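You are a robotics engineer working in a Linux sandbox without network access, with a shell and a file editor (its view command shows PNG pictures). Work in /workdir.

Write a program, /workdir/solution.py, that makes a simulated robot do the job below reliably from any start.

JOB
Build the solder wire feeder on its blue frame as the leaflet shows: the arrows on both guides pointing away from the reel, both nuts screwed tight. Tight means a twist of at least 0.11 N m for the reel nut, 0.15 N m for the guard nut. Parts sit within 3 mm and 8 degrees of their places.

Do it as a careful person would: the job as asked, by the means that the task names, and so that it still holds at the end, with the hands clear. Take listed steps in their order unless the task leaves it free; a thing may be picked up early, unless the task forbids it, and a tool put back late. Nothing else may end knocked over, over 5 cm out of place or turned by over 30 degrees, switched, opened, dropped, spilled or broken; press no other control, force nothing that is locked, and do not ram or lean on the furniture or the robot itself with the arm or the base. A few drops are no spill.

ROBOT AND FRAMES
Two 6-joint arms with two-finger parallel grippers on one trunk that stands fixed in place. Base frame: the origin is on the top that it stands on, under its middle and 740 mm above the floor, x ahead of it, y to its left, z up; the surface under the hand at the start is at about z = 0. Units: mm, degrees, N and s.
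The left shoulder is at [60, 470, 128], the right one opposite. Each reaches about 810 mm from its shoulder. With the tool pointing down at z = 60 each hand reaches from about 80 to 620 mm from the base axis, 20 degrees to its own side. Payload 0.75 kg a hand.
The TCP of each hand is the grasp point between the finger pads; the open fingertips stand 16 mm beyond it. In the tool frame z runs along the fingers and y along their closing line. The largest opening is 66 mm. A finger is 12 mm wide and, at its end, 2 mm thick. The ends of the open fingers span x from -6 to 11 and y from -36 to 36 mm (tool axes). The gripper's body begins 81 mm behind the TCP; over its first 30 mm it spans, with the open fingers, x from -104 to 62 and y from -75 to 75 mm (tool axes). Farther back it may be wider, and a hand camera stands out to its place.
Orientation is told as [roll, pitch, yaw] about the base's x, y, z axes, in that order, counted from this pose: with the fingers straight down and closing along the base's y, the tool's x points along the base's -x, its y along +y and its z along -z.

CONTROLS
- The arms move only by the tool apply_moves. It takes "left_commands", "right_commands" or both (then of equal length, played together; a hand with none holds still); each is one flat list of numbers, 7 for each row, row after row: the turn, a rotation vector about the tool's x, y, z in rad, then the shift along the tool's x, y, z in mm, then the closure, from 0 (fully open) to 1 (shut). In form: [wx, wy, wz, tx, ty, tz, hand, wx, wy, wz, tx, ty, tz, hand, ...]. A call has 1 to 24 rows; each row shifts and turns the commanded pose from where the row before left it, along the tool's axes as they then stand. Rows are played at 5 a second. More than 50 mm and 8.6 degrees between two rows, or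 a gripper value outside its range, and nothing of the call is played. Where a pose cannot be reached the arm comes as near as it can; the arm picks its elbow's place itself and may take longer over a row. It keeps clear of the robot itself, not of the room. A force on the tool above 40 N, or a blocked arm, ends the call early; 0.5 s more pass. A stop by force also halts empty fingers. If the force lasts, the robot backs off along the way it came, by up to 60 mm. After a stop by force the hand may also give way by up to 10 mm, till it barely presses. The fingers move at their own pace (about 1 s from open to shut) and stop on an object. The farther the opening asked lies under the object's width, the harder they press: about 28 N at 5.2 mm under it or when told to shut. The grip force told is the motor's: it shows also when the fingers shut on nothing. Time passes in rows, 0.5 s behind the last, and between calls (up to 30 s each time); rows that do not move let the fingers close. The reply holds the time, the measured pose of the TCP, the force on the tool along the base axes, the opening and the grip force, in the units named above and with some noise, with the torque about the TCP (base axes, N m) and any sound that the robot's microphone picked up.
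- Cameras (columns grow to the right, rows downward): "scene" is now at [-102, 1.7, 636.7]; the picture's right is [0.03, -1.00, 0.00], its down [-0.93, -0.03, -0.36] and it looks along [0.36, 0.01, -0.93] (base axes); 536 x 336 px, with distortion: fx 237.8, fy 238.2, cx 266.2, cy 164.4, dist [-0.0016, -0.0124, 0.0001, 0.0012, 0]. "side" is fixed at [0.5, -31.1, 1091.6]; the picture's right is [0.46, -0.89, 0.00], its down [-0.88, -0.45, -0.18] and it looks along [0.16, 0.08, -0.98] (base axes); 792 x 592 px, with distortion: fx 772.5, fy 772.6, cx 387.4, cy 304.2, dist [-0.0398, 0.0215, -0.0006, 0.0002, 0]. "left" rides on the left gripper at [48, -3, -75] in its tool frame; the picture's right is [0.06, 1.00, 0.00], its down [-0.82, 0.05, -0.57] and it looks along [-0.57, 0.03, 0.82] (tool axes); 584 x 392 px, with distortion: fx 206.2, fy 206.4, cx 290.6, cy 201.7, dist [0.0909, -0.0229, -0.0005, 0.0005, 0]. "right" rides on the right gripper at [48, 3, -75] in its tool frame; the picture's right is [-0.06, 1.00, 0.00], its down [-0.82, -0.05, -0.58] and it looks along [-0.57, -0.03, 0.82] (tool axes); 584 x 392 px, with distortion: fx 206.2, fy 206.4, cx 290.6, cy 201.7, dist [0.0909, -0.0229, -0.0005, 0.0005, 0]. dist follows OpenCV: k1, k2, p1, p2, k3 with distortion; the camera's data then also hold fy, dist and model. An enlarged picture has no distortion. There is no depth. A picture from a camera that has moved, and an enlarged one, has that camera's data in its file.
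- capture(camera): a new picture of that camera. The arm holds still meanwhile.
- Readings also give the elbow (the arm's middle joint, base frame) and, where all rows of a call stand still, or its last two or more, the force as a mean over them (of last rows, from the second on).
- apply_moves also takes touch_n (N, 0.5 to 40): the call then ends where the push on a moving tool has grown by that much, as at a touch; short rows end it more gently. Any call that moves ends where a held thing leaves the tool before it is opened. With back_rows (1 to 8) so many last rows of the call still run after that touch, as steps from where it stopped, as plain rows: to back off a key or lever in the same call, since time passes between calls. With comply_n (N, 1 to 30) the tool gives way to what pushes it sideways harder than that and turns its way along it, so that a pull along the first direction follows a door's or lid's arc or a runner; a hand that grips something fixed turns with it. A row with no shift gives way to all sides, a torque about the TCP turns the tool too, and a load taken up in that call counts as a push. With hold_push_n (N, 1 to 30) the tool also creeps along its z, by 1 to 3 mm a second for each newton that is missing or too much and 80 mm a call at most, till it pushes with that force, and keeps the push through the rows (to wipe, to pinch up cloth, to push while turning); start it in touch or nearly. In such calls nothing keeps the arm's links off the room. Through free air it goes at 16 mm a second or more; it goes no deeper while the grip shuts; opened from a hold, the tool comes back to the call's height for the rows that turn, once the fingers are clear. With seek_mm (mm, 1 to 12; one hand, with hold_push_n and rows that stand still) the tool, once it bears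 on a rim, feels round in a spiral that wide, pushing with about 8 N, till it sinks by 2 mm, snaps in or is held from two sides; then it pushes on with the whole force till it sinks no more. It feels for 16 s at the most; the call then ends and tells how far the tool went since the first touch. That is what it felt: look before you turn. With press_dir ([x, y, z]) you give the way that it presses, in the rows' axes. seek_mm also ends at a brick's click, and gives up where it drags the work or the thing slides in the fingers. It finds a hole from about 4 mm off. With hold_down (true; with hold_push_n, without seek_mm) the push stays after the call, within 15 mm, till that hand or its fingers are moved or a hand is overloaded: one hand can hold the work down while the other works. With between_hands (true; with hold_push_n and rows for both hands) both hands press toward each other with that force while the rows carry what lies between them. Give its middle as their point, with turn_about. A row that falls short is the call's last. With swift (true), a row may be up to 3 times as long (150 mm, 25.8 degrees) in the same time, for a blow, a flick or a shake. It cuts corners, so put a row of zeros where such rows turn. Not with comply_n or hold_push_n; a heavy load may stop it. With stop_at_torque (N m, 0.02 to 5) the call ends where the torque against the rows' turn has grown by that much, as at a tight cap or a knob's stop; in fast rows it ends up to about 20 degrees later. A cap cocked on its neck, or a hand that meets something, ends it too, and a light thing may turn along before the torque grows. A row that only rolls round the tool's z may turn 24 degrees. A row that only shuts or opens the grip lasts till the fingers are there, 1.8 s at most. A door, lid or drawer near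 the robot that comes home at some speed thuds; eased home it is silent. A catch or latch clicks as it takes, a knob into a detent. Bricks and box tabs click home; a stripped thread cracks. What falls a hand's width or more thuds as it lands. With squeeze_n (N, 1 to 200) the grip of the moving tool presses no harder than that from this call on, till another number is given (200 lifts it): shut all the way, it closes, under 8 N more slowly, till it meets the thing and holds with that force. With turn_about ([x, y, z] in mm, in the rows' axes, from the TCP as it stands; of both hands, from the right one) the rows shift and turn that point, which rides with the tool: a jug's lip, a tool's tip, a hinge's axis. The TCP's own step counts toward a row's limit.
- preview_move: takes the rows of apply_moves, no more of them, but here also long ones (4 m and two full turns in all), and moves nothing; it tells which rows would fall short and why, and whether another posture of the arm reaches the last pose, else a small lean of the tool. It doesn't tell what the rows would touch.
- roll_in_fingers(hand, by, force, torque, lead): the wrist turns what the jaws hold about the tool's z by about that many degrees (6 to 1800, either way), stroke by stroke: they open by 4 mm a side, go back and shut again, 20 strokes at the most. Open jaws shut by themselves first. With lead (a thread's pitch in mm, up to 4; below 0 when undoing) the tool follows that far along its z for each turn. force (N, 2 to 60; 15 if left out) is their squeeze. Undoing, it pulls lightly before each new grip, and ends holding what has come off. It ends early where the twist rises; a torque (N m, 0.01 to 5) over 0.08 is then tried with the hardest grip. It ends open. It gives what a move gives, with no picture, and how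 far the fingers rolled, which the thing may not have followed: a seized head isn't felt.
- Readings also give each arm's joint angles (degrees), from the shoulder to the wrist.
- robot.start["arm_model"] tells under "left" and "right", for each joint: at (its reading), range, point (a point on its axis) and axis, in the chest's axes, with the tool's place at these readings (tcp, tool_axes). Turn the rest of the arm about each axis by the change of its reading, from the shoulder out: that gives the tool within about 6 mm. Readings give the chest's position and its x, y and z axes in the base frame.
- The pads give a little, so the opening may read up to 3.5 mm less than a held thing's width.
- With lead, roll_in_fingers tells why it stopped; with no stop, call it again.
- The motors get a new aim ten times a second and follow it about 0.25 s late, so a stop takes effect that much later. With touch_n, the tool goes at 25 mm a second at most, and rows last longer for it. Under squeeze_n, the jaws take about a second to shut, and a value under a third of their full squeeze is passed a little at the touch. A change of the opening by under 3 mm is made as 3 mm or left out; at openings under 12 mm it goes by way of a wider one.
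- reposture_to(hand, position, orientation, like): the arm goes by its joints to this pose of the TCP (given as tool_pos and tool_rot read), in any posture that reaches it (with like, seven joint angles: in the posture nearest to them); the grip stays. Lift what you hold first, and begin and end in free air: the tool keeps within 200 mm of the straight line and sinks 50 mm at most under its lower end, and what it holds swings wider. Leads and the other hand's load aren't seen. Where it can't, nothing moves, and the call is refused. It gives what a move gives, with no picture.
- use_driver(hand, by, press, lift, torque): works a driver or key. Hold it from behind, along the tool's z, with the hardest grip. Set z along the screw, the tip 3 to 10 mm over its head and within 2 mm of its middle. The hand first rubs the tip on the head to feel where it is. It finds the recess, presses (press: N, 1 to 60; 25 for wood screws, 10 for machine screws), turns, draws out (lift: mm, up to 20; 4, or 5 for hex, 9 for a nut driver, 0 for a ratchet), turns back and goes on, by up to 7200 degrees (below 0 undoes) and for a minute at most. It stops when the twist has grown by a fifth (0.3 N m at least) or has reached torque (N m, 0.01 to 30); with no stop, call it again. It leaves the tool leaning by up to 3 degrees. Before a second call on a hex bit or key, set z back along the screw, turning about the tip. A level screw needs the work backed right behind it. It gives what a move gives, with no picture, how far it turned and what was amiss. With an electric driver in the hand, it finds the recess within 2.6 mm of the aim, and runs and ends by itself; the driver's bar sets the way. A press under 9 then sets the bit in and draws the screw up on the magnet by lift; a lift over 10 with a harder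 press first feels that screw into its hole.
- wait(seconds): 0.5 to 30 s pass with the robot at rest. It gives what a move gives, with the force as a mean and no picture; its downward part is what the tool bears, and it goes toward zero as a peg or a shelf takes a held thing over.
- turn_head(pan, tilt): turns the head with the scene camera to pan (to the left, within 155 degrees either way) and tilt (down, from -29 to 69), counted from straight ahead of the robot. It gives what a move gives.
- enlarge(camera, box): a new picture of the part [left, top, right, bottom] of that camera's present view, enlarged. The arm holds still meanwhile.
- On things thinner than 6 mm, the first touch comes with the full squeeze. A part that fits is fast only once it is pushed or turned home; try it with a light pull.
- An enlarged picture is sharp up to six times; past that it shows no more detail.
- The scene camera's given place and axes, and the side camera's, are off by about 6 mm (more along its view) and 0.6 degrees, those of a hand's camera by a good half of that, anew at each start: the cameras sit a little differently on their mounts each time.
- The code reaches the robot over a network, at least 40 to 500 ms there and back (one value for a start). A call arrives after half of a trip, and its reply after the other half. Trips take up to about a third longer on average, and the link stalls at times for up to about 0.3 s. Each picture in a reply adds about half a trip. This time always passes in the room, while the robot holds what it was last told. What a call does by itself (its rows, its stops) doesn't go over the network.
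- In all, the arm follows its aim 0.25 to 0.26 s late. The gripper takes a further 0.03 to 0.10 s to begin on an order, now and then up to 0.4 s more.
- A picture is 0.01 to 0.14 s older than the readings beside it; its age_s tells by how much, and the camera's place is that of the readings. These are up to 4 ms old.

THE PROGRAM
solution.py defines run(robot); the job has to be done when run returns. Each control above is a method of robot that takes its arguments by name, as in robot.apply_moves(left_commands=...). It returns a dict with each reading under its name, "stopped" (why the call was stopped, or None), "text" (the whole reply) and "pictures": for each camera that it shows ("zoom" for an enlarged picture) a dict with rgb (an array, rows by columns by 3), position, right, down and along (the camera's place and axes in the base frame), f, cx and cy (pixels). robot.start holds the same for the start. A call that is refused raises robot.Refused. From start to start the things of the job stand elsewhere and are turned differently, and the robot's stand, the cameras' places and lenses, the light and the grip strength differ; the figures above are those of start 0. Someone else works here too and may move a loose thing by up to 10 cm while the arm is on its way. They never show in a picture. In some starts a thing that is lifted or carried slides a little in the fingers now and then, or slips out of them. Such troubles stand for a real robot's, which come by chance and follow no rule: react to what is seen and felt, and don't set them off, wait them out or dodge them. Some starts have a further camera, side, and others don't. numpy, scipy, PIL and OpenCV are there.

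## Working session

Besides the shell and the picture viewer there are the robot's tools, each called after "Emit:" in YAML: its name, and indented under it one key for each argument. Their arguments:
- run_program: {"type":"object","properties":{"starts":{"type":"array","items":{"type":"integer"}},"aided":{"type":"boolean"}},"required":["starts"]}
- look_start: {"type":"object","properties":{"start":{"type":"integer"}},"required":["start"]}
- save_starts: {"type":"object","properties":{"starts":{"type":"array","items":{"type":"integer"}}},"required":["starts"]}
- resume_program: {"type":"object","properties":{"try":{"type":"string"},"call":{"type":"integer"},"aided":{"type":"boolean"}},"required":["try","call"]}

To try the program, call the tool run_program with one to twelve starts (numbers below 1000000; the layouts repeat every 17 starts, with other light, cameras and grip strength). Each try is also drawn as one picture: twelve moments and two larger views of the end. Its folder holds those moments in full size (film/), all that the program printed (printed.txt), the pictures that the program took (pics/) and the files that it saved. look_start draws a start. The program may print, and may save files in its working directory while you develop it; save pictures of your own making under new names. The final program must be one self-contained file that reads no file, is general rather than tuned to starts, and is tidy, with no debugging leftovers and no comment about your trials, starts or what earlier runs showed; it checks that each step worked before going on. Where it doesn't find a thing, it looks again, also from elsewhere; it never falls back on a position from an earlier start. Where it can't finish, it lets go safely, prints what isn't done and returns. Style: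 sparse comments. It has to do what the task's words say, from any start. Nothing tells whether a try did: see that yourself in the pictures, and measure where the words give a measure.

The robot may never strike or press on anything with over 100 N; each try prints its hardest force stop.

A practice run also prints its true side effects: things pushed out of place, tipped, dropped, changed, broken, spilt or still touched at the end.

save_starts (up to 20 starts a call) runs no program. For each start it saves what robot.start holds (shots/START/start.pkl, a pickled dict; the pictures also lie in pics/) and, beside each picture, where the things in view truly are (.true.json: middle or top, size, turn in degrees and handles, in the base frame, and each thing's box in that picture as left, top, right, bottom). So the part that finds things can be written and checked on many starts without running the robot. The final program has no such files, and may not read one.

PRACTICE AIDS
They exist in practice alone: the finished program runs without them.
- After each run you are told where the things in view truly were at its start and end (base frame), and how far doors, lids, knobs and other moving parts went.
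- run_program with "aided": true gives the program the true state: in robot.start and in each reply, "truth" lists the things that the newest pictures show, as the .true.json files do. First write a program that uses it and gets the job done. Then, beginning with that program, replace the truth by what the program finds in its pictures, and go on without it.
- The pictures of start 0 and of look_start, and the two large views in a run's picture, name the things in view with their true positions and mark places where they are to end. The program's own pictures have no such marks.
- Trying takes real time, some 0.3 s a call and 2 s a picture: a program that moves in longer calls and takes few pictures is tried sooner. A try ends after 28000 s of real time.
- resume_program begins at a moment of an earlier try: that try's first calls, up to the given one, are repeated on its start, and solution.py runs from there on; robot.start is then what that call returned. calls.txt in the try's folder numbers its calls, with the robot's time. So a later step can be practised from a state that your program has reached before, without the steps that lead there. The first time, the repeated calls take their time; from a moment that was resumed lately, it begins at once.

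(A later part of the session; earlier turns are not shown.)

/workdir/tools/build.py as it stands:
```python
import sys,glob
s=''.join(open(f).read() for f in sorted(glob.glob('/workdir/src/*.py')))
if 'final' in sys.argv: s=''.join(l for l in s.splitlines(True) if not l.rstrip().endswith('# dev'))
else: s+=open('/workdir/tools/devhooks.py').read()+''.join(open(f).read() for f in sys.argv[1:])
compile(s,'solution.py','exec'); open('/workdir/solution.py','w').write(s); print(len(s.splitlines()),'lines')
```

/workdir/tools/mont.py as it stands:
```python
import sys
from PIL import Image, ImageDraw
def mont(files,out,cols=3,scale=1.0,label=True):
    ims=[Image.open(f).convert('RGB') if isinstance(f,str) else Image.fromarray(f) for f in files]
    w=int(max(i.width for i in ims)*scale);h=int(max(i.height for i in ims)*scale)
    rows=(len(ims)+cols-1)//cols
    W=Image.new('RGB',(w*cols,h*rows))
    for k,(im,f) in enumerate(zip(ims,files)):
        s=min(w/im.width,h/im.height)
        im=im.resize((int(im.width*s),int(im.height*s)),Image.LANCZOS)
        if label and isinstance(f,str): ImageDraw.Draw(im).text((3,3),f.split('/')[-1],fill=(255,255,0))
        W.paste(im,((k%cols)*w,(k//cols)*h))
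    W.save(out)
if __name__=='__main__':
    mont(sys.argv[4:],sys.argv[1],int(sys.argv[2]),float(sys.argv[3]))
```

```bash
cd /workdir && cat src/g_job.py
```

```text
# ---------------------------------------------------------------- the job

TRAVEL_Z = 150.0


def raised(T, z=TRAVEL_Z):
    return shift(z=max(z - T[2, 3], 0)) @ T


def upright(T, z):
    return shift(*T[:2, 3], z) @ turn(z=yaw_of(T))


def best_of(fits):
    return max(fits, key=lambda fit: fit.score)


def hidden_by(view, others):
    """Which pixels of a hand's picture the given shapes cover."""
    width, height = view.size
    uv = np.stack(np.meshgrid(np.arange(1.5, width, 4), np.arange(1.5, height, 4)), -1)
    eye = view.pose[:3, 3]
    X = eye + 600 * view.rays(uv)
    hidden = np.any([shape.hides(apply(inv(T), eye), apply(inv(T), X), margin) for shape, T, margin in others], axis=0)
    return cv2.resize(hidden.reshape(uv.shape[:2]).astype(np.uint8), (int(width), int(height)), interpolation=cv2.INTER_NEAREST)


class Job:
    def __init__(self, robot):
        self.robot = robot
        self.arms = [Arm(robot, "left"), Arm(robot, "right")]
        self.where = {}
        self.leaflet = None
        self.seated = []

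    # ---- the room

    def panorama(self):
        """The head camera's view, put together from nine enlarged pictures."""
        whole = self.robot.capture(camera="scene")["pictures"]["scene"]
        height, width = whole["rgb"].shape[:2]
        wide = {key: whole[key] for key in ("position", "right", "down", "along")}
        wide.update({key: 3 * whole[key] for key in ("f", "cx", "cy")}, rgb=np.zeros((3 * height, 3 * width, 3), np.uint8))
        for j, i in itertools.product(range(3), repeat=2):
            box = [i * width // 3, j * height // 3, (i + 1) * width // 3, (j + 1) * height // 3]
            tile = self.robot.enlarge(camera="scene", box=box)["pictures"]["zoom"]
            k = wide["f"] / tile["f"]
            warp = np.array([[k, 0, wide["cx"] - k * tile["cx"]], [0, k, wide["cy"] - k * tile["cy"]]])
            cv2.warpAffine(np.asarray(tile["rgb"], np.uint8), warp, (3 * width, 3 * height), wide["rgb"],
                           cv2.INTER_LINEAR, cv2.BORDER_TRANSPARENT)
        return View(wide)

    def on_bench(self, p):
        reach = min(norm(p - arm.shoulder[:2]) for arm in self.arms)
        if self.leaflet is not None:
            x, y, _ = apply(inv(self.leaflet), [*p, 0])
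            if x > 10 and abs(y) < 215 + 0.3 * x:
                return False
        return 100 < reach < 640 and p[0] > -120 and abs(p[1]) < 680 and norm(p) > 55

    def survey(self):
        """Finds the frame and the loose parts with the head camera, the arms out of the way."""
        for arm in self.arms:
            self.park(arm)
        self.robot.turn_head(pan=0, tilt=69)
        view = self.panorama()
        merit, leaflet = find_leaflet(view)
        if merit > 0.08:
            self.leaflet = leaflet
        tones = Tones(view)
        wanted = [BASE] + [kind for kind in PARTS if kind not in self.seated]
        finds = [(quality, kind, T) for kind in wanted
                 for quality, T in search(kind, tones, np.array([250.0, 0]), 720, allowed=self.on_bench)]
        self.where = {}
        for quality, kind, T in sorted(finds, key=lambda f: -f[0]):
            taken = any(norm(P[:2, 3] - T[:2, 3]) < 20 for other, P in self.where.items() if BASE not in (kind, other))
            if quality > (0.6 if kind is BASE else 0.72) and kind not in self.where and not taken:
                self.where[kind] = upright(T, kind.base)
                LOG(f"survey {kind.name} {quality:.2f} {T[:3, 3].round()} {yaw_of(T):.0f}")  # dev
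        LOG(f"leaflet {merit:.2f}", twist(leaflet).round())  # dev

    def obstacles(self, without=None, seated=True):
        """Points on what stands in the room: those of the job's things, and those of the tall ones."""
        things = [(kind.shape, T) for kind, T in self.where.items() if kind is not without and kind not in self.seated]
        things += [(kind.shape, self.where[BASE] @ kind.seat) for kind in self.seated if kind is not without and BASE in self.where]
        tall = [(MAST, np.eye(4))] + [(LEAFLET, self.leaflet)] * (self.leaflet is not None)
        return [np.vstack([apply(T, shape.skin) for shape, T in group] + [np.zeros((0, 3))]) for group in (things, tall)]

    @staticmethod
    def clearance(tool, gap, obstacles):
        """The room round the gripper in mm; the tall things are less surely known and count as nearer."""
        room = np.inf
        for points, doubt in zip(obstacles, (0, 12)):
            X = apply(inv(tool), points[norm(points[:, :2] - tool[:2, 3]) < 160])
            room = min(room, fingers(round(gap)).distance(X) - doubt, WRIST.distance(X) - doubt - 3)
        return room

    def route(self, arm, q):
        """A clear way at travelling height to the motor angles q."""
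        obstacles = self.obstacles(arm.load)
        start = arm.joints_for(raised(arm.tool), arm.q + arm.offsets)
        start = arm.q if start is None else start
        rise = arm.path(arm.q, start) if arm.tool[2, 3] < TRAVEL_Z - 8 else []
        ways = [[q]]
        for radius, z, roll in itertools.product((330, 260), (TRAVEL_Z + 20, 260), (start[5], q[5])):
            swing = np.radians(-arm.side * (start[0] + q[0]) / 2)
            via = arm.joints_for(shift(*arm.shoulder[:2] + radius * np.array([np.cos(swing), np.sin(swing)]), z) @ DOWN)
            ways += [[np.r_[via[:5], roll], q]] if via is not None else []
        best = (-np.inf, None)
        for way in ways:
            path = [p for a, b in zip([start] + way, way) for p in arm.path(a, b)]
            rooms = [self.clearance(arm.chain.forward(p + arm.offsets), arm.gap, obstacles) for p in [start] + path]
            best = max(best, (min(rooms), path), key=lambda b: b[0])
            if min(rooms) >= min(15, rooms[0], rooms[-1]):
                break
        return rise + best[1]

    def travel(self, arm, goal):
        q = arm.joints_for(goal)
        if q is None:
            raise Trouble(f"the {arm.hand} arm can't reach")
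        if not arm.follow(self.route(arm, q)):
            raise Trouble(f"the {arm.hand} arm was stopped: {arm.stopped}")

    def park(self, arm):
        home = shift(arm.shoulder[0] + 170, arm.shoulder[1], 310) @ DOWN
        if norm(arm.miss(home)[:3]) > 40:
            self.travel(arm, home)

    def bring(self, arm):
        for other in self.arms:
            if other is not arm:
                self.park(other)

    def cost(self, arm, tool, gap, obstacles):
        """How awkward a pose of the gripper is; infinite if it can't be had."""
        q = arm.joints_for(tool)
        reach = norm(tool[:2, 3] - arm.shoulder[:2])
        if q is None or abs(q[5]) > 162 or reach > 575 or arm.joints_for(raised(tool), q + arm.offsets) is None:
            return np.inf
        room = min(self.clearance(T, gap, obstacles) for T in (tool, shift(z=40) @ tool, raised(tool)))
        return 60 / (max(room, 0) + 1.5) + 10 * max(-room, 0) + (q[5] / 110) ** 2 + max(reach - 500, 0) / 25

    # ---- what the hands see

    def on_frame(self, frame, without=None):
        return [(kind.shape, frame @ kind.seat, 0.8) for kind in self.seated if kind is not without]

    def see_frame(self, arm, views, doubt=1.0):
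        """Fits the frame in a hand's pictures; looks for it all over the first if it is not where it was."""
        view = views[0]
        load = [(arm.load.shape, view.tool @ arm.held, 0.8)] if arm.load else []

        def fit(T, doubt):
            spread = np.array([3, 3, 1, 0.3, 0.3, 2]) * doubt
            reach = (6, 3, 1.2, 0.5) if doubt > 1 else (2.5, 1.2, 0.5)
            return Fit(FRAME, views, T, spread, others=[view.fingers, *load, *self.on_frame(T)], reach=reach)

        best = fit(arm.frame, doubt)
        if best.score < 0.42:
            tones = Tones(view, hidden_by(view, [view.fingers, *load]))
            finds = search(BASE, tones, arm.frame[:2, 3], 140, [view.fingers, *load])
            best = best_of([best] + [fit(T, max(doubt, 2)) for _, T in finds[:4] if abs(yaw_of(inv(arm.frame) @ T)) < 60])
        LOG(f"frame {best.score:.2f} n{best.count} moved {twist(inv(arm.frame) @ best.pose).round(1)} sd {best.spread.round(2)}")  # dev
        SHOW("frame", views, [(FRAME, best.pose, [view.fingers, *load, *self.on_frame(best.pose)])])  # dev
        if best.score < 0.33:
            raise Trouble("the frame is not in sight")
        arm.frame = best.pose
        return best

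    def see_load(self, arm, view):
        """Fits the held part, which may have slid or swung between the fingers."""
        kind, prior = arm.load, view.tool @ arm.held
        spread = [1.5, 0.6, 1.5, 0.8, 1.5, 1.5 if kind.period else 0.01]
        fit = Fit(kind.shape, [view], prior, spread, view.tool, [view.fingers], (2, 1, 0.4))
        LOG(f"held {fit.score:.2f} n{fit.count} moved {twist(inv(view.tool) @ fit.pose @ inv(arm.held)).round(1)} sd {fit.spread.round(2)} gap {arm.gap}")  # dev
        SHOW("held", [view], [(kind.shape, fit.pose, [view.fingers])])  # dev
        arm.held = inv(view.tool) @ fit.pose
        return fit

    def inspect(self, arm):
        """Looks at the held part and at the frame under it."""
        wide = arm.look()
        close = arm.zoom(apply(arm.tool @ arm.held, arm.load.shape.points), 14)
        self.see_load(arm, close)
        self.see_frame(arm, [wide, close])

    def see_fingers(self, arm):
        """Where the camera sits on the gripper, from the outline of the open fingers."""
        outline = finger_outline(arm.gap)
        view = arm.zoom(apply(arm.tool, outline.points), 12)
        fit = best_of(Fit(outline, [view], view.tool, [5, 5, 5, 0.4, 0.4, 0.4], reach=(4, 2, 0.8, 0.4), start=view.tool @ shift(*step))
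                      for step in itertools.product((-5, 0, 5), (-4, 4), (-4, 4)))
        LOG(f"fingers {fit.score:.2f} {twist(inv(view.tool) @ fit.pose).round(2)} sd {fit.spread.round(2)}")  # dev
        SHOW("fingers", [view], [(outline, fit.pose, [])])  # dev
        if fit.score > 0.6:
            arm.mount = inv(fit.pose) @ view.pose
        return fit.score > 0.6

    def vantage(self, arm, point, distance, roll, aside=(0, 0)):
        """A clear pose of the hand from which its camera sees the point, the wrist rolled as near to roll as may be."""
        obstacles = self.obstacles(arm.load)
        options = []
        for yaw in range(0, 360, 20):
            tool = shift(*point) @ shift(*aside) @ turn(z=yaw) @ DOWN @ shift(-0.2 * distance, 0, -distance)
            out = tool[:2, 3] - arm.shoulder[:2]
            over = max(norm(out) - 550, 0)
            tool[:2, 3] -= out / norm(out) * over
            q = arm.joints_for(tool)
            if q is not None:
                options.append((abs(q[5] - roll) + 2 * over + 10 * max(20 - self.clearance(tool, arm.gap, obstacles), 0), yaw, tool))
        if not options:
            raise Trouble(f"the {arm.hand} arm can't reach")
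        return min(options)[2]

    def calibrate(self, arm):
        """Finds the joints' offsets and the camera's mount from several views of the frame."""
        self.bring(arm)
        sure = self.see_fingers(arm)
        mount, first = arm.mount, self.where[BASE]
        doubts = np.r_[[2.0] * 6, [0.25 if sure else 4] * 3, [0.25] * 3, 10, 10, 0.3, 2]
        arm.frame, seen, x = first, [], np.zeros(16)

        def frame(x):
            return first @ untwist([*x[12:15], 0, 0, x[15]])

        def misfit(x):
            poses = [inv(frame(x)) @ arm.chain.forward(q + x[:6]) @ untwist(x[6:12]) @ mount @ T for q, T in seen]
            return np.concatenate([twist(T) / [0.3, 0.3, 0.4, 0.15, 0.15, 0.15] for T in poses] + [x / doubts])

        for distance, roll, aside in ((190, 0, (0, 0)), (130, 0, (30, 45)), (130, -45, (-45, 30)), (130, -110, (-20, -45)),
                                      (130, 0, (45, -35)), (125, 90, (0, 0))):
            self.travel(arm, self.vantage(arm, arm.frame[:3, 3], distance, roll, aside))
            arm.play([arm.aim])
            view = arm.look()
            try:
                fit = self.see_frame(arm, [view], 8 if len(seen) < 1 else 3)
            except Trouble:
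                continue
            seen.append((view.joints, inv(view.pose) @ fit.pose))
            x = least_squares(misfit, x, loss="soft_l1").x
            arm.offsets, arm.mount, arm.frame = x[:6], untwist(x[6:12]) @ mount, frame(x)
        LOG("calibrated", arm.hand, len(seen), x.round(2), "rms", misfit(x)[:-16].reshape(-1, 6).std(0).round(1))  # dev
        if len(seen) < 3:
            arm.frame = None
            raise Trouble(f"the {arm.hand} hand does not see the frame")

    # ---- planning

    def plan(self, kind, goals):
        """The best arm, grasp, and turns of the part where it lies and where it goes."""
        obstacles = self.obstacles(kind)
        options = []
        for arm, grasp in itertools.product(self.arms, kind.grasps):
            picks = [(self.cost(arm, T @ grasp, self.opening(kind), obstacles), T) for T in (self.where[kind] @ t for t in kind.turns)]
            if min(c for c, _ in picks) < np.inf:
                puts = [(self.cost(arm, T @ grasp, kind.width + 8, obstacles) + self.blindness(T @ grasp), T) for T in goals]
                for (a, pick), (b, put) in itertools.product(picks, puts):
                    options.append((a + b + abs(yaw_of(inv(pick) @ put)) / 200, arm, grasp, pick, put))
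        return sorted((o for o in options if o[0] < np.inf), key=lambda o: o[0])

    def blindness(self, tool):
        """Grows as the camera stands off the frame's middle, where it sees less of it."""
        x, y, _ = apply(inv(self.where[BASE]) @ tool, [60, 0, 0])
        return np.hypot(0.6 * x, y) / 40

    @staticmethod
    def opening(kind):
        return min(kind.width + 16, OPEN)

    def choose(self, options):
        """The first plan whose two ends the robot itself allows."""
        refused = []
        for cost, arm, grasp, pick, put in options:
            ends = [pick @ grasp, put @ grasp]
            if any(arm is a and np.allclose(T, R) for T in ends for a, R in refused):
                continue
            self.bring(arm)
            for T in ends:
                above = arm.joints_for(raised(T))
                if not arm.allows(self.route(arm, above) + [arm.joints_for(T, above + arm.offsets)]):
                    refused.append((arm, T))
                    break
            else:
                LOG(f"plan {arm.hand} cost {cost:.1f} q6 {[round(arm.joints_for(T)[5]) for T in ends]}")  # dev
                return arm, grasp, pick, put
            if len(refused) > 25:
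                break
        return None

    # ---- handling

    def spot(self, arm, kind, expected):
        """Finds a loose part in the hand's picture."""
        view = arm.look()
        finds = search(kind, Tones(view, hidden_by(view, [view.fingers])), expected[:2, 3], 130, [view.fingers])
        LOG("spot", [(round(q, 2), (T[:3, 3] - expected[:3, 3]).round()) for q, T in finds[:1] + finds[13:15]])  # dev
        if not finds or finds[0][0] < 0.7:
            raise Trouble(f"the {kind.name} is not where it was")
        SHOW("spot", [view], [(kind.shape, finds[0][1], [view.fingers])])  # dev
        return kind.alike(upright(finds[0][1], finds[0][1][2, 3]), expected)

    def refine(self, arm, kind, part, doubt):
        view = arm.zoom(apply(part, kind.shape.points), 8 + 2 * doubt)
        starts = [part] + [part @ shift(*step) for step in ring(0, 0, 0, doubt, 6) if doubt > 2]
        fit = best_of(Fit(kind.shape, [view], part, kind.spread(doubt, 0.6 * doubt, 0.3, 2 * doubt), others=[view.fingers],
                          reach=(2.5, 1.2, 0.5), start=T) for T in starts)
        LOG(f"refine {fit.score:.2f} n{fit.count} moved {twist(inv(part) @ fit.pose).round(1)} z {fit.pose[2, 3]:.1f} sd {fit.spread.round(2)} arrow {kind.arrow(view, fit.pose):.2f}")  # dev
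        SHOW("refine", [view], [(kind.shape, fit.pose, [view.fingers])])  # dev
        if fit.score < 0.35 or kind.arrow(view, fit.pose) < 0:
            raise Trouble(f"the {kind.name} is not where it was")
        return fit.pose

    def pick(self, arm, kind, grasp, expected):
        arm.closure = 0.0
        self.travel(arm, raised(expected @ grasp))
        part = self.spot(arm, kind, expected)
        if norm(part[:2, 3] - expected[:2, 3]) > 35 or abs(yaw_of(inv(expected) @ part)) > 12:
            self.where[kind] = upright(part, 0)
            return False
        over = kind.height - grasp[2, 3] + TIP
        arm.settle(shift(z=over + 35) @ part @ grasp, 4, 6)
        part = self.refine(arm, kind, part, 4)
        arm.closure = 1 - self.opening(kind) / OPEN
        arm.settle(shift(z=over + 7) @ part @ grasp, 1.5, 3)
        part = self.refine(arm, kind, part, 1.5)
        arm.settle(shift(z=4) @ part @ grasp, 2, 2)
        arm.settle(part @ grasp, 0.7 if kind.pitch else 1.2, 1.0, 8)
        before = inv(arm.tool) @ part
        arm.grip(0)
        LOG(f"gripped gap {arm.gap} of {kind.width}, {arm.force}")  # dev
        if abs(arm.gap - kind.width) > 5:
            raise Trouble(f"the fingers missed the {kind.name}")
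        arm.load, arm.held = kind, shift(y=-before[1, 3] - (before[:3, :3] @ [grasp[0, 3], 0, 0])[1]) @ before
        arm.settle(shift(z=20) @ arm.tool, 5, 5)
        self.see_load(arm, arm.zoom(apply(arm.tool @ arm.held, kind.shape.points)))
        return True

    def lower(self, arm, goal, start, end):
        """Takes the held part down from one height to another in short steps; returns the height it got to."""
        for height in np.linspace(start, end, int((start - end) / 7) + 2)[1:]:
            for _ in range(3):
                done = arm.move(goal(height), free=False)
                miss = inv(goal(0) @ arm.held) @ arm.tool @ arm.held
                LOG(f"lower {height:.1f}: {twist(miss).round(1)} F {arm.force}")  # dev
                if not done or miss[2, 3] < max(height, -1) + 2:
                    break
            else:
                break
            if not done:
                break
        return miss[2, 3]

    def seat(self, arm, kind, seat):
        """Brings the held part over its pins and down on them."""
        def goal(height):
            return arm.frame @ shift(z=height) @ seat @ inv(arm.held)

        self.travel(arm, raised(goal(kind.entry + 25)))
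        arm.settle(goal(kind.entry + 22), 4, 5)
        self.inspect(arm)
        for attempt in range(5):
            arm.settle(goal(kind.entry + 7), 2, 2.5)
            self.inspect(arm)
            arm.settle(goal(kind.entry + 3), 0.8, 2, 6)
            if kind.pitch:
                self.lower(arm, goal, kind.entry + 3, kind.entry - 3.5)
                self.inspect(arm)
                LOG("nut on", twist(inv(arm.frame @ seat) @ arm.tool @ arm.held).round(1))  # dev
                return
            for _ in range(2):
                height = (inv(goal(0) @ arm.held) @ arm.tool @ arm.held)[2, 3]
                height = self.lower(arm, goal, height, -3)
                self.inspect(arm)
                miss = twist(inv(arm.frame @ seat) @ arm.tool @ arm.held)
                LOG("seat", miss.round(1))  # dev
                if miss[2] < 1.3 and norm(miss[:2]) < 2.5:
                    return
                if height > 2:
                    break
            arm.move(goal(kind.entry + 5), free=False)
        raise Trouble(f"the {kind.name} does not go on")

    def release(self, arm):
        kind = arm.load
        arm.grip(kind.width + 8)
        arm.load = None
        arm.move(shift(z=kind.height + 12) @ arm.tool, 15, free=False)

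    def screw(self, arm, kind):
        for _ in range(4):
            reply = self.robot.roll_in_fingers(hand=arm.hand, by=1800, torque=1.5 * kind.torque, lead=kind.pitch)
            arm.note(reply)
            arm.aim, arm.closure = arm.read, 1 - arm.gap / OPEN
            LOG("roll", reply["text"][:300].replace("\n", " | "), [(k, v) for k, v in reply.items() if not k.startswith(("left_", "right_", "text", "chest", "head"))])  # dev
            LOG("tool", twist(inv(arm.frame @ kind.seat) @ arm.tool @ DOWN).round(1), arm.q.round(), arm.gap)  # dev
            arm.load = None
            height = self.check(arm, kind)
            if height < 0.7:
                break
        arm.load = kind

    def check(self, arm, kind):
        """Measures how a part sits on the frame."""
        seat = arm.frame @ kind.seat
        wide = arm.look()
        close = arm.zoom(apply(seat, kind.shape.points), 14)
        self.seated.append(kind)
        self.see_frame(arm, [wide, close])
        self.seated.remove(kind)
        seat = arm.frame @ kind.seat
        others = [close.fingers, *self.on_frame(arm.frame, kind)]
        fit = best_of(Fit(kind.shape, [close], seat @ shift(z=z), kind.spread(0.7, 3, 1.5, 3), others=others, reach=(2, 1, 0.5))
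                      for z in np.arange(0, kind.entry + 2, 3))
        miss = twist(inv(seat) @ fit.pose)
        LOG(f"check {kind.name} {fit.score:.2f} n{fit.count} {miss.round(1)} sd {fit.spread.round(2)}")  # dev
        SHOW("check", [close], [(kind.shape, fit.pose, others)])  # dev
        return miss[2]

    def fit_part(self, kind):
        LOG("=====", kind.name)  # dev
        for _ in range(4):
            chosen = self.choose(self.plan(kind, [self.where[BASE] @ kind.seat @ t for t in kind.turns]))
            if chosen is None:
                raise Trouble(f"no arm reaches both the {kind.name} and its seat")
            arm, grasp, pick, put = chosen
            if self.pick(arm, kind, grasp, pick):
                break
        self.seat(arm, kind, inv(self.where[BASE]) @ put)
        if kind.pitch:
            self.screw(arm, kind)
        self.release(arm)
        self.check(arm, kind)
        self.seated.append(kind)

    def build(self):
        for arm in self.arms:
            position = [float(x) for x in arm.read[:3, 3] + [-20, 30 * arm.side, 25]]
            arm.note(self.robot.reposture_to(hand=arm.hand, position=position, orientation=[0, 0, 0]))
            arm.aim = shift(*position) @ DOWN
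        self.survey()
        for arm in self.arms[::-1]:
            self.calibrate(arm)
        for kind in PARTS:
            self.fit_part(kind)
        for arm in self.arms:
            self.park(arm)


def run(robot):
    robot = TAP(robot)  # dev
    try:
        Job(robot).build()
    except Trouble as trouble:
        print("Not done:", trouble)
```

```bash
cd /workdir && python3 tools/build.py && ls runs | tail -5 && ls start0/pics tools
```

```text
1260 lines
007_start23
007_start24
007_start25
007_start26
008_start18
start0/pics:
000_left.json
000_left.png
000_right.json
000_right.png
000_scene.json
000_scene.png
000_side.json
000_side.png

tools:
build.py
dev.py
devhooks.py
mont.py
plot.py
pmodels.py
```

View /workdir/start0/pics/000_side.png

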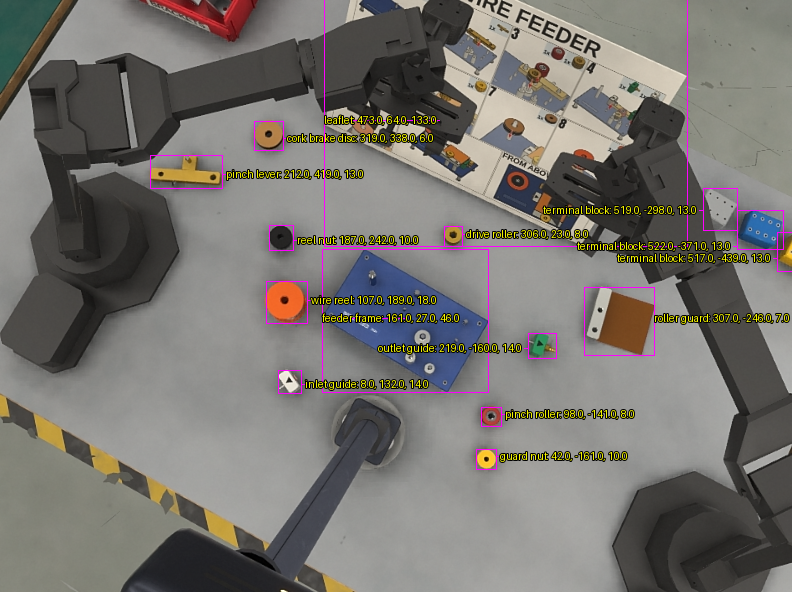

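Emit:
run_program:
  starts: [2,11,14]

```text
start 2: the program ran to its end; ended at 82 s after 57 calls; force stops 0; side effects: none; picture: runs/009_start2/film.png
truly, at the start (base frame, mm): feeder frame middle [246.0, 39.0, 46.0], turned 3.0 degrees; cork brake disc middle [211.0, 292.0, 6.0], turned -97.0 degrees; wire reel middle [162.0, 162.0, 18.0], turned -127.0 degrees; pinch lever middle [202.0, 444.0, 13.0], turned 118.0 degrees; drive roller middle [219.0, -186.0, 8.0], turned -143.0 degrees; pinch roller middle [125.0, -58.0, 8.0], turned 104.0 degrees; inlet guide middle [69.0, -257.0, 14.0], turned -42.0 degrees; outlet guide middle [296.0, 276.0, 14.0], turned -27.0 degrees; roller guard middle [325.0, -99.0, 7.0], turned -66.0 degrees; reel nut middle [358.0, 252.0, 10.0], turned 75.0 degrees; guard nut middle [40.0, -196.0, 10.0], turned 24.0 degrees; corner bracket middle [518.0, 504.0, 22.0], turned -92.0 degrees; corner bracket middle [517.0, 558.0, 22.0], turned -89.0 degrees; spare bracket bin middle [540.0, 560.0, 35.0], turned -88.0 degrees; corner bracket middle [563.0, 510.0, 22.0], turned -85.0 degrees; terminal block middle [569.0, -298.0, 13.0], turned -95.0 degrees
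truly, at the end (base frame, mm): feeder frame middle [246.0, 39.0, 46.0], turned 3.0 degrees; cork brake disc middle [211.0, 292.0, 6.0], turned -97.0 degrees; wire reel middle [162.0, 162.0, 18.0], turned -127.0 degrees; pinch lever middle [202.0, 444.0, 13.0], turned 118.0 degrees; drive roller middle [219.0, -186.0, 8.0], turned -143.0 degrees; pinch roller middle [125.0, -58.0, 8.0], turned 104.0 degrees; inlet guide middle [69.0, -257.0, 14.0], turned -42.0 degrees; outlet guide middle [296.0, 276.0, 14.0], turned -27.0 degrees; roller guard middle [325.0, -99.0, 7.0], turned -66.0 degrees; reel nut middle [358.0, 252.0, 10.0], turned 75.0 degrees; guard nut middle [40.0, -196.0, 10.0], turned 24.0 degrees; leaflet middle [505.0, 64.0, 133.0], turned -89.0 degrees
Not done: no arm reaches both the pinch lever and its seat

start 11: the program ran to its end; ended at 98 s after 69 calls; force stops 1, the hardest at 43 N; side effects: none; picture: runs/009_start11/film.png
truly, at the start (base frame, mm): feeder frame middle [199.0, 65.0, 46.0], turned -99.0 degrees; cork brake disc middle [367.0, 302.0, 6.0], turned 164.0 degrees; wire reel middle [133.0, 247.0, 18.0], turned 125.0 degrees; pinch lever middle [265.0, 389.0, 13.0], turned 47.0 degrees; drive roller middle [258.0, -158.0, 8.0], turned 148.0 degrees; pinch roller middle [250.0, -287.0, 8.0], turned 77.0 degrees; inlet guide middle [31.0, -235.0, 14.0], turned 45.0 degrees; outlet guide middle [205.0, -199.0, 14.0], turned 97.0 degrees; roller guard middle [391.0, -287.0, 7.0], turned 119.0 degrees; reel nut middle [340.0, 214.0, 10.0], turned -158.0 degrees; guard nut middle [41.0, -162.0, 10.0], turned -81.0 degrees; corner bracket middle [567.0, 458.0, 22.0], turned -89.0 degrees; corner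 bracket middle [567.0, 510.0, 22.0], turned -93.0 degrees; corner bracket middle [568.0, 404.0, 22.0], turned -92.0 degrees; spare bracket bin middle [590.0, 460.0, 35.0], turned -88.0 degrees; corner bracket middle [610.0, 462.0, 22.0], turned -85.0 degrees
truly, at the end (base frame, mm): feeder frame middle [199.0, 65.0, 46.0], turned -99.0 degrees; cork brake disc middle [367.0, 302.0, 6.0], turned 164.0 degrees; wire reel middle [133.0, 247.0, 18.0], turned 125.0 degrees; pinch lever middle [265.0, 389.0, 13.0], turned 47.0 degrees; drive roller middle [258.0, -158.0, 8.0], turned 148.0 degrees; pinch roller middle [250.0, -287.0, 8.0], turned 77.0 degrees; inlet guide middle [31.0, -235.0, 14.0], turned 45.0 degrees; outlet guide middle [205.0, -199.0, 14.0], turned 97.0 degrees; roller guard middle [391.0, -287.0, 7.0], turned 119.0 degrees; reel nut middle [340.0, 214.0, 10.0], turned -158.0 degrees; guard nut middle [41.0, -162.0, 10.0], turned -81.0 degrees; corner bracket middle [568.0, 404.0, 22.0], turned -92.0 degrees; corner bracket middle [567.0, 458.0, 22.0], turned -89.0 degrees; corner bracket middle [567.0, 510.0, 22.0], turned -93.0 degrees; spare bracket bin middle [590.0, 460.0, 35.0], turned -88.0 degrees; corner bracket middle [613.0, 410.0, 22.0], turned -85.0 degrees
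Not done: the left arm was stopped: stopped in row 1 (left hand): the force on the tool passed its limit at 43 N (the readings are from after the stop); the commanded pose is now the measured one

start 14: the program crashed; ended at 99 s after 75 calls; force stops 0; side effects: wf lever is still touched; picture: runs/009_start14/film.png
truly, at the start (base frame, mm): feeder frame middle [181.0, -33.0, 46.0], turned -171.0 degrees; cork brake disc middle [312.0, 277.0, 6.0], turned 151.0 degrees; wire reel middle [376.0, 65.0, 18.0], turned 56.0 degrees; pinch lever middle [59.0, 274.0, 13.0], turned -82.0 degrees; drive roller middle [246.0, -166.0, 8.0], turned -87.0 degrees; pinch roller middle [266.0, -282.0, 8.0], turned -89.0 degrees; inlet guide middle [296.0, 171.0, 14.0], turned -145.0 degrees; outlet guide middle [216.0, -242.0, 14.0], turned 113.0 degrees; roller guard middle [79.0, -310.0, 7.0], turned -137.0 degrees; reel nut middle [378.0, 200.0, 10.0], turned 169.0 degrees; guard nut middle [278.0, -382.0, 10.0], turned 109.0 degrees; corner bracket middle [567.0, 458.0, 22.0], turned -89.0 degrees; corner bracket middle [567.0, 510.0, 22.0], turned -93.0 degrees; corner bracket middle [568.0, 404.0, 22.0], turned -92.0 degrees; spare bracket bin middle [590.0, 460.0, 35.0], turned -88.0 degrees; corner bracket middle [610.0, 462.0, 22.0], turned -85.0 degrees
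truly, at the end (base frame, mm): feeder frame middle [181.0, -33.0, 46.0], turned -171.0 degrees; cork brake disc middle [312.0, 277.0, 6.0], turned 151.0 degrees; wire reel middle [376.0, 65.0, 18.0], turned 56.0 degrees; pinch lever middle [147.0, -71.0, 84.0], turned -171.0 degrees; drive roller middle [246.0, -166.0, 8.0], turned -87.0 degrees; pinch roller middle [266.0, -282.0, 8.0], turned -89.0 degrees; inlet guide middle [296.0, 171.0, 14.0], turned -145.0 degrees; outlet guide middle [216.0, -242.0, 14.0], turned 113.0 degrees; roller guard middle [79.0, -310.0, 7.0], turned -137.0 degrees; reel nut middle [378.0, 200.0, 10.0], turned 169.0 degrees; guard nut middle [278.0, -382.0, 10.0], turned 109.0 degrees; leaflet middle [567.0, -35.0, 133.0], turned -95.0 degrees
Traceback (most recent call last):
  File "solution.py", line 1228, in run
    Job(robot).build()
    ~~~~~~~~~~~~~~~~^^
  File "solution.py", line 1220, in build
    self.fit_part(kind)
    ~~~~~~~~~~~~~^^^^^^
  File "solution.py", line 1204, in fit_part
    self.seat(arm, kind, inv(self.where[BASE]) @ put)
    ~~~~~~~~~^^^^^^^^^^^^^^^^^^^^^^^^^^^^^^^^^^^^^^^^
  File "solution.py", line 1136, in seat
    self.inspect(arm)
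    ~~~~~~~~~~~~^^^^^
  File "solution.py", line 961, in inspect
    self.see_frame(arm, [wide, close])
    ~~~~~~~~~~~~~~^^^^^^^^^^^^^^^^^^^^
  File "solution.py", line 940, in see_frame
    SHOW("frame", views, [(FRAME, best.pose, [view.fingers, *load, *self.on_frame(best.pose)])])  # dev
    ~~~~^^^^^^^^^^^^^^^^^^^^^^^^^^^^^^^^^^^^^^^^^^^^^^^^^^^^^^^^^^^^^^^^^^^^^^^^^^^^^^^^^^^^^^^^
  File "solution.py", line 1249, in SHOW
    cv2.imwrite(f"v{_STATE['n']:03d}_{tag}.jpg", np.hstack(out)[..., ::-1])
                                                 ~~~~~~~~~^^^^^
ValueError: all the input array dimensions except for the concatenation axis must match exactly, but along dimension 0, the array at index 0 has size 392 and the array at index 1 has size 391
```

```bash
cd /workdir/runs && for s in 2 11 14; do echo "--- $s"; cat 009_start$s/log.txt | cut -c1-260; done; ls 009_start14
```

```text
--- 2
[ 15    7] survey outlet guide 1.33 [294. 284.   2.] -27
[ 15    7] survey inlet guide 1.23 [  68. -253.    1.] -41
[ 15    7] survey reel nut 1.19 [363. 260.  -2.] -0
[ 15    7] survey guard nut 1.14 [  41. -195.   -2.] -0
[ 15    7] survey wire reel 1.12 [162. 167.   4.] 0
[ 15    7] survey cork brake disc 1.11 [211. 299.   4.] 0
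[ 15    7] survey roller guard 1.05 [ 295. -109.    3.] -65
[ 15    7] survey pinch lever 1.03 [197. 450.   0.] 119
[ 15    7] survey pinch roller 1.01 [125. -55.   3.] 0
[ 15    7] survey drive roller 1.00 [ 223. -184.   -3.] -5
[ 15    7] survey frame 0.93 [245.  43.  37.] 3
[ 15    7] leaflet 0.27 [410.  56.   0.   0.   0.   0.]
[ 16    7] fingers 0.96 [ 3.82  3.72 -6.66 -0.28  0.4  -0.37] sd [0.03 0.03 0.08 0.12 0.14 0.07]
[ 20   30] frame 0.51 n332 moved [ -6.5 -10.5  -3.4  -0.2   2.2  -1.9] sd [0.1  0.08 0.35 0.21 0.22 0.08]
[ 23   36] frame 0.60 n533 moved [ 2.   1.6  0.3 -0.5 -0.4  0.2] sd [0.06 0.05 0.12 0.09 0.08 0.04]
[ 26   40] frame 0.51 n274 moved [-0.3  1.3 -0.3  0.   0.1  0.2] sd [0.1  0.11 0.35 0.16 0.21 0.09]
[ 29   44] frame 0.56 n247 moved [-0.6 -1.1  0.1  0.3 -0.3 -0.1] sd [0.11 0.11 0.32 0.27 0.27 0.12]
[ 32   48] frame 0.64 n532 moved [-0.1  0.3  0.2 -0.3 -0.  -0. ] sd [0.05 0.05 0.13 0.1  0.07 0.04]
[ 35   52] frame 0.56 n385 moved [ 0.3  0.2  0.5  0.2  0.3 -0. ] sd [0.11 0.07 0.22 0.2  0.16 0.08]
[ 35   52] calibrated right 6 [ 0.84 -0.1  -0.19 -1.88 -0.84 -1.68  1.17 -0.23  0.   -0.26  0.   -0.02  0.92 -4.71  0.    0.18] rms [0.4 0.4 0.7 0.8 0.9 0.5]
[ 37   57] fingers 0.94 [-2.27 -0.46  4.68  0.19  0.19  0.3 ] sd [0.03 0.06 0.1  0.13 0.17 0.09]
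[ 40   62] frame 0.53 n312 moved [-10.   -2.2   2.9  -0.2   3.7   3.2] sd [0.12 0.09 0.25 0.29 0.22 0.08]
[ 43   65] frame 0.56 n461 moved [ 1.   0.1 -0.7  0.1  0.3 -0.2] sd [0.07 0.06 0.15 0.11 0.09 0.06]
[ 46   68] frame 0.50 n491 moved [-1.2 -2.4 -1.  -1.2 -0.6  0.3] sd [0.07 0.06 0.17 0.14 0.09 0.05]
[ 49   72] frame 0.58 n241 moved [-2.   2.2  1.5  0.9 -0.  -0.1] sd [0.11 0.11 0.35 0.26 0.28 0.12]
[ 52   77] frame 0.64 n316 moved [-0.3 -0.4 -0.5 -0.  -0.   0.1] sd [0.09 0.09 0.5  0.22 0.21 0.08]
[ 55   82] frame 0.55 n365 moved [-0.   1.   0.2 -0.6  0.1 -0.1] sd [0.12 0.07 0.24 0.19 0.18 0.07]
[ 55   82] calibrated left 6 [ 1.27  0.51 -0.47 -3.74 -1.02 -2.6   0.97 -0.85  0.01  0.13  0.05  0.02  5.13 -4.39  0.01  0.13] rms [0.7 1.1 1.5 2.4 1.9 0.9]
[ 55   82] ===== pinch lever
[ 56   82] preview left hand would fall short: row 13 (row 13: the arm would meet the robot's body; short by 54.0 mm and 1.0 degrees; no clear posture reaches the last pose from here; it does with the tool turned by [-17.0, 25.0, -1.0] degrees about the base a
[ 57   82] preview left hand would fall short: row 15 (row 15: the arm would meet the robot's body; short by 55.0 mm and 1.0 degrees; no clear posture reaches the last pose from here; it does with the tool turned by [5.0, 30.0, -1.0] degrees about the base axe
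--- 11
[ 15    7] survey inlet guide 1.33 [  36. -245.    4.] 46
[ 15    7] survey outlet guide 1.27 [ 215. -210.    6.] 96
[ 15    7] survey reel nut 1.21 [355. 213.   3.] 0
[ 15    7] survey pinch lever 1.15 [276. 399.  -1.] 47
[ 15    7] survey pinch roller 1.14 [ 260. -296.    5.] 0
[ 15    7] survey cork brake disc 1.13 [381. 301.   8.] 0
[ 15    7] survey roller guard 1.13 [ 429. -278.   10.] 119
[ 15    7] survey wire reel 1.12 [141. 243.  12.] -0
[ 15    7] survey guard nut 1.11 [  49. -171.    1.] -0
[ 15    7] survey drive roller 1.03 [ 273. -167.   -1.] 21
[ 15    7] survey frame 0.84 [207.  60.  45.] -99
[ 15    7] leaflet 0.34 [469. -17.   0.   0.   0.  10.]
[ 16    7] fingers 0.89 [-1.47 -1.44  8.34 -0.23  0.1   0.01] sd [0.04 0.07 0.11 0.13 0.17 0.09]
[ 20   32] frame 0.51 n317 moved [ 4.   0.6 -2.4  1.5 -1.4  1.3] sd [0.11 0.08 0.28 0.27 0.21 0.07]
[ 23   37] frame 0.48 n472 moved [-0.4  1.  -0.2  0.4 -0.2 -0.1] sd [0.07 0.06 0.21 0.17 0.12 0.06]
[ 26   41] frame 0.59 n443 moved [-0.9  0.  -1.2 -0.4 -0.1  0. ] sd [0.06 0.05 0.17 0.1  0.1  0.03]
[ 29   44] frame 0.52 n375 moved [ 1.5 -0.6 -0.6  0.2  0.1 -0.2] sd [0.07 0.08 0.21 0.16 0.11 0.06]
[ 32   50] frame 0.48 n354 moved [ 0.1 -0.   0.9 -0.  -0.2  0.1] sd [0.09 0.07 0.23 0.19 0.16 0.07]
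[ 35   54] frame 0.52 n518 moved [-0.1  0.2  0.5 -0.5 -0.1  0.1] sd [0.06 0.05 0.13 0.1  0.09 0.04]
[ 35   54] calibrated right 6 [-0.76  0.12 -0.8   1.66 -0.87  1.06  0.62 -0.12 -0.   -0.15 -0.02  0.02 -5.02 -1.22 -0.01  0.05] rms [0.3 0.3 1.2 1.5 0.3 0.6]
[ 37   59] fingers 0.83 [ 3.11 -0.54 -2.42  0.19  0.05  0.22] sd [0.03 0.04 0.09 0.13 0.16 0.08]
[ 40   64] frame 0.56 n322 moved [ -4.3 -15.6   1.2  -2.   -0.9  -0.3] sd [0.13 0.1  0.42 0.25 0.21 0.1 ]
[ 43   68] frame 0.50 n448 moved [-0.3 -0.4  1.  -0.4  0.2  0.2] sd [0.07 0.05 0.16 0.11 0.11 0.05]
[ 46   72] frame 0.54 n346 moved [ 0.3 -0.   1.  -0.1  0.1  0. ] sd [0.15 0.08 0.27 0.15 0.2  0.09]
[ 49   76] frame 0.52 n365 moved [ 0.5 -1.3  0.5 -0.2  0.   0. ] sd [0.07 0.08 0.21 0.24 0.1  0.07]
[ 52   81] frame 0.54 n314 moved [ 0.   0.   0.5 -0.1  0.1  0.1] sd [0.1  0.08 0.34 0.18 0.2  0.08]
[ 55   85] frame 0.60 n379 moved [-0.2 -0.2 -0.  -0.2 -0.1  0.1] sd [0.08 0.05 0.14 0.15 0.13 0.04]
[ 55   85] calibrated left 6 [ 0.32  0.44 -0.3  -2.46 -0.58  0.42  0.21 -0.48  0.04  0.23  0.08 -0.01 -6.31 -2.9   0.05  0.28] rms [0.5 0.2 1.4 0.8 0.6 0.5]
[ 55   85] ===== pinch lever
[ 57   85] plan left cost 13.8 q6 [71, -32]
[ 59   89] spot [(1.08, array([-13.,  -1.,  -3.])), (0.75, array([-10.,   3., -12.])), (0.27, array([ 3., -8., -8.]))]
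[ 60   91] settle 1 [-1.6 -0.  -2.7 -0.5  0.1 -0.2]
[ 61   91] refine 0.57 n588 moved [ 1.  -0.2 -0.9 -0.5 -0.4  0.1] z -4.1 sd [0.08 0.04 0.17 0.23 0.17 0.04] arrow 0.00
[ 62   92] settle 1 [ 0.3  0.2 -0.3 -0.2  0.1 -0. ]
[ 63   92] refine 0.54 n582 moved [-0.1 -0.1  0.2 -0.1 -0.6 -0.1] z -3.9 sd [0.11 0.05 0.18 0.28 0.17 0.04] arrow 0.00
[ 64   93] settle 1 [-0.5  0.6  0.6  0.1  0.1  0. ]
[ 69   98] STOP stopped in row 1 (left hand): the force on the tool passed its limit at 43 N (the readings are from after the stop); the commanded pose is now the measured one
--- 14
[ 15    6] survey inlet guide 1.35 [294. 168.  -4.] -145
[ 15    6] survey outlet guide 1.24 [ 215. -251.    1.] 113
[ 15    6] survey reel nut 1.19 [374. 197.  -6.] 0
[ 15    6] survey cork brake disc 1.14 [305. 272.  -3.] 0
[ 15    6] survey pinch roller 1.13 [ 265. -287.    1.] -0
[ 15    6] survey wire reel 1.09 [371.  61.  -2.] -0
[ 15    6] survey guard nut 1.07 [ 281. -392.   -5.] 0
[ 15    6] survey pinch lever 1.01 [ 60. 269.  -7.] -81
[ 15    6] survey drive roller 1.00 [ 246. -173.   -4.] -27
[ 15    6] survey roller guard 0.96 [  55. -294.    0.] -137
[ 15    6] survey frame 0.85 [181. -40.  26.] -171
[ 15    6] leaflet 0.34 [463. -37.   0.   0.   0.  -4.]
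[ 16    6] fingers 0.95 [ 0.78  0.05 -0.27 -0.34 -0.02  0.11] sd [0.03 0.04 0.09 0.12 0.15 0.08]
[ 19   27] frame 0.58 n358 moved [-15.2 -11.7  -2.9   0.4   3.8   3.2] sd [0.09 0.07 0.23 0.18 0.16 0.06]
[ 22   30] frame 0.52 n309 moved [-2.4  1.4  1.   0.2 -0.2  0.1] sd [0.08 0.07 0.24 0.13 0.16 0.05]
[ 25   32] frame 0.63 n342 moved [ 0.6  0.3 -0.4  0.1  0.  -0.1] sd [0.06 0.07 0.21 0.19 0.1  0.07]
[ 28   37] frame 0.55 n406 moved [ 0.9  0.4  0.1 -0.6 -0.1 -0.2] sd [0.09 0.09 0.26 0.18 0.17 0.09]
[ 31   43] frame 0.54 n486 moved [-0.6 -0.5  0.6  0.2  0.1  0. ] sd [0.07 0.06 0.16 0.14 0.09 0.05]
[ 34   47] frame 0.66 n339 moved [-0.  -0.1  0.3  0.3  0.   0.1] sd [0.08 0.05 0.19 0.15 0.16 0.06]
[ 34   47] calibrated right 6 [-1.14 -0.03 -0.41  3.34  1.5   2.98  0.41 -0.15  0.01 -0.31  0.    0.03  1.66 -9.85  0.03 -0.42] rms [0.5 0.4 0.7 1.  0.7 0.5]
[ 36   51] fingers 0.88 [-1.27 -0.55 -2.3   0.25  0.37  0.17] sd [0.03 0.05 0.09 0.13 0.16 0.09]
[ 39   57] frame 0.51 n294 moved [-4.4 -7.7 -5.6 -0.3  1.6  0.2] sd [0.16 0.1  0.45 0.29 0.27 0.12]
[ 42   62] frame 0.53 n505 moved [-1.6  3.1  2.1 -0.1 -0.3  0.5] sd [0.07 0.06 0.14 0.11 0.09 0.05]
[ 45   65] frame 0.58 n529 moved [-0.5 -0.6 -1.1 -0.3  0.   0.2] sd [0.05 0.06 0.16 0.11 0.08 0.04]
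[ 48   69] frame 0.50 n348 moved [ 0.5  1.1  0.4 -0.3  0.1 -0.2] sd [0.1  0.1  0.33 0.27 0.22 0.1 ]
[ 51   74] frame 0.57 n375 moved [-1.4  1.5  1.7 -0.2 -0.1 -0.1] sd [0.08 0.07 0.15 0.16 0.11 0.06]
[ 54   78] frame 0.51 n412 moved [-0.  -1.   0.9 -0.  -0.2  0.1] sd [0.07 0.06 0.19 0.15 0.14 0.07]
[ 54   78] calibrated left 6 [-0.34 -0.77  0.33  1.25 -0.21 -0.74  0.48 -0.66 -0.02  0.19 -0.06  0.01 -0.22 -5.84 -0.02 -0.56] rms [1.1 2.1 1.7 1.  1.  0.8]
[ 54   78] ===== pinch lever
[ 56   78] plan left cost 15.4 q6 [11, -91]
[ 58   82] spot [(1.08, array([ 5.,  6., -6.])), (0.72, array([ 6., -1., -6.])), (0.28, array([ 6., 28.,  3.]))]
[ 59   84] settle 1 [ 2.7 -1.6 -2.7 -0.1  0.3  0.2]
[ 60   84] refine 0.62 n611 moved [-0.4  1.2  2.  -0.8 -0.1  0.4] z -4.3 sd [0.1  0.05 0.17 0.22 0.15 0.04] arrow 0.00
[ 62   86] settle 2 [-0.8  1.2  0.7 -0.   0.  -0. ]
[ 63   86] refine 0.63 n597 moved [-0.2  0.6  1.2 -0.   0.1  0. ] z -3.0 sd [0.09 0.06 0.16 0.28 0.15 0.04] arrow 0.00
[ 64   87] settle 1 [-0.9 -0.3  0.6  0.  -0.3  0.4]
[ 67   90] settle 3 [-0.4 -0.4  0.3 -0.2  0.4 -0.7]
[ 68   91] gripped gap 17.1 of 18, [0.1 2.4 2. ]
[ 69   92] settle 1 [ 0.9 -1.  -0.   0.2 -0.6  0.2]
[ 70   92] held 0.63 n480 moved [ 1.7 -0.8 -0.8  0.   0.1 -0.5] sd [0.07 0.09 0.18 0.59 0.14 0.03] gap 17.1
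[ 73   99] settle 2 [-0.2 -1.   2.7  0.5  0.   0. ]
[ 75   99] held 0.75 n433 moved [-0.4 -0.   0.2 -0.3  2.2 -0.2] sd [0.06 0.08 0.18 0.51 0.13 0.04] gap 16.9
[ 75   99] frame 0.52 n665 moved [-0.3  0.4  0.2  0.1  0.3  0. ] sd [0.05 0.03 0.08 0.09 0.11 0.05]
calls.txt
film
film.png
fits.pkl
log.txt
pics
printed.txt
solution.py
v016_fingers.jpg
v019_frame.jpg
v022_frame.jpg
v025_frame.jpg
v028_frame.jpg
v031_frame.jpg
v034_frame.jpg
v036_fingers.jpg
v039_frame.jpg
v042_frame.jpg
v045_frame.jpg
v048_frame.jpg
v051_frame.jpg
v054_frame.jpg
v058_spot.jpg
v060_refine.jpg
v063_refine.jpg
v070_held.jpg
v075_held.jpg
```

```bash
cd /workdir/runs && tail -8 009_start11/calls.txt | cut -c1-420; echo; sed -n 60,70p 009_start14/calls.txt | cut -c1-400; python3 ../tools/mont.py /tmp/m.png 3 0.8 009_start11/v037_fingers.jpg 009_start11/v063_refine.jpg 009_start14/v036_fingers.jpg 009_start14/v063_refine.jpg 009_start14/v070_held.jpg 009_start14/v075_held.jpg
```

```text
62 92.1 s apply_moves
63 92.3 s enlarge
64 93.3 s apply_moves
65 94.2 s apply_moves
66 95.2 s apply_moves
67 96.1 s apply_moves
68 97.0 s apply_moves
69 97.8 s apply_moves

60 84.0 s enlarge
61 85.5 s apply_moves
62 86.3 s apply_moves
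63 86.4 s enlarge
64 87.3 s apply_moves
65 88.1 s apply_moves
66 88.9 s apply_moves
67 89.9 s apply_moves
68 91.3 s apply_moves
69 92.1 s apply_moves
70 92.1 s enlarge
```

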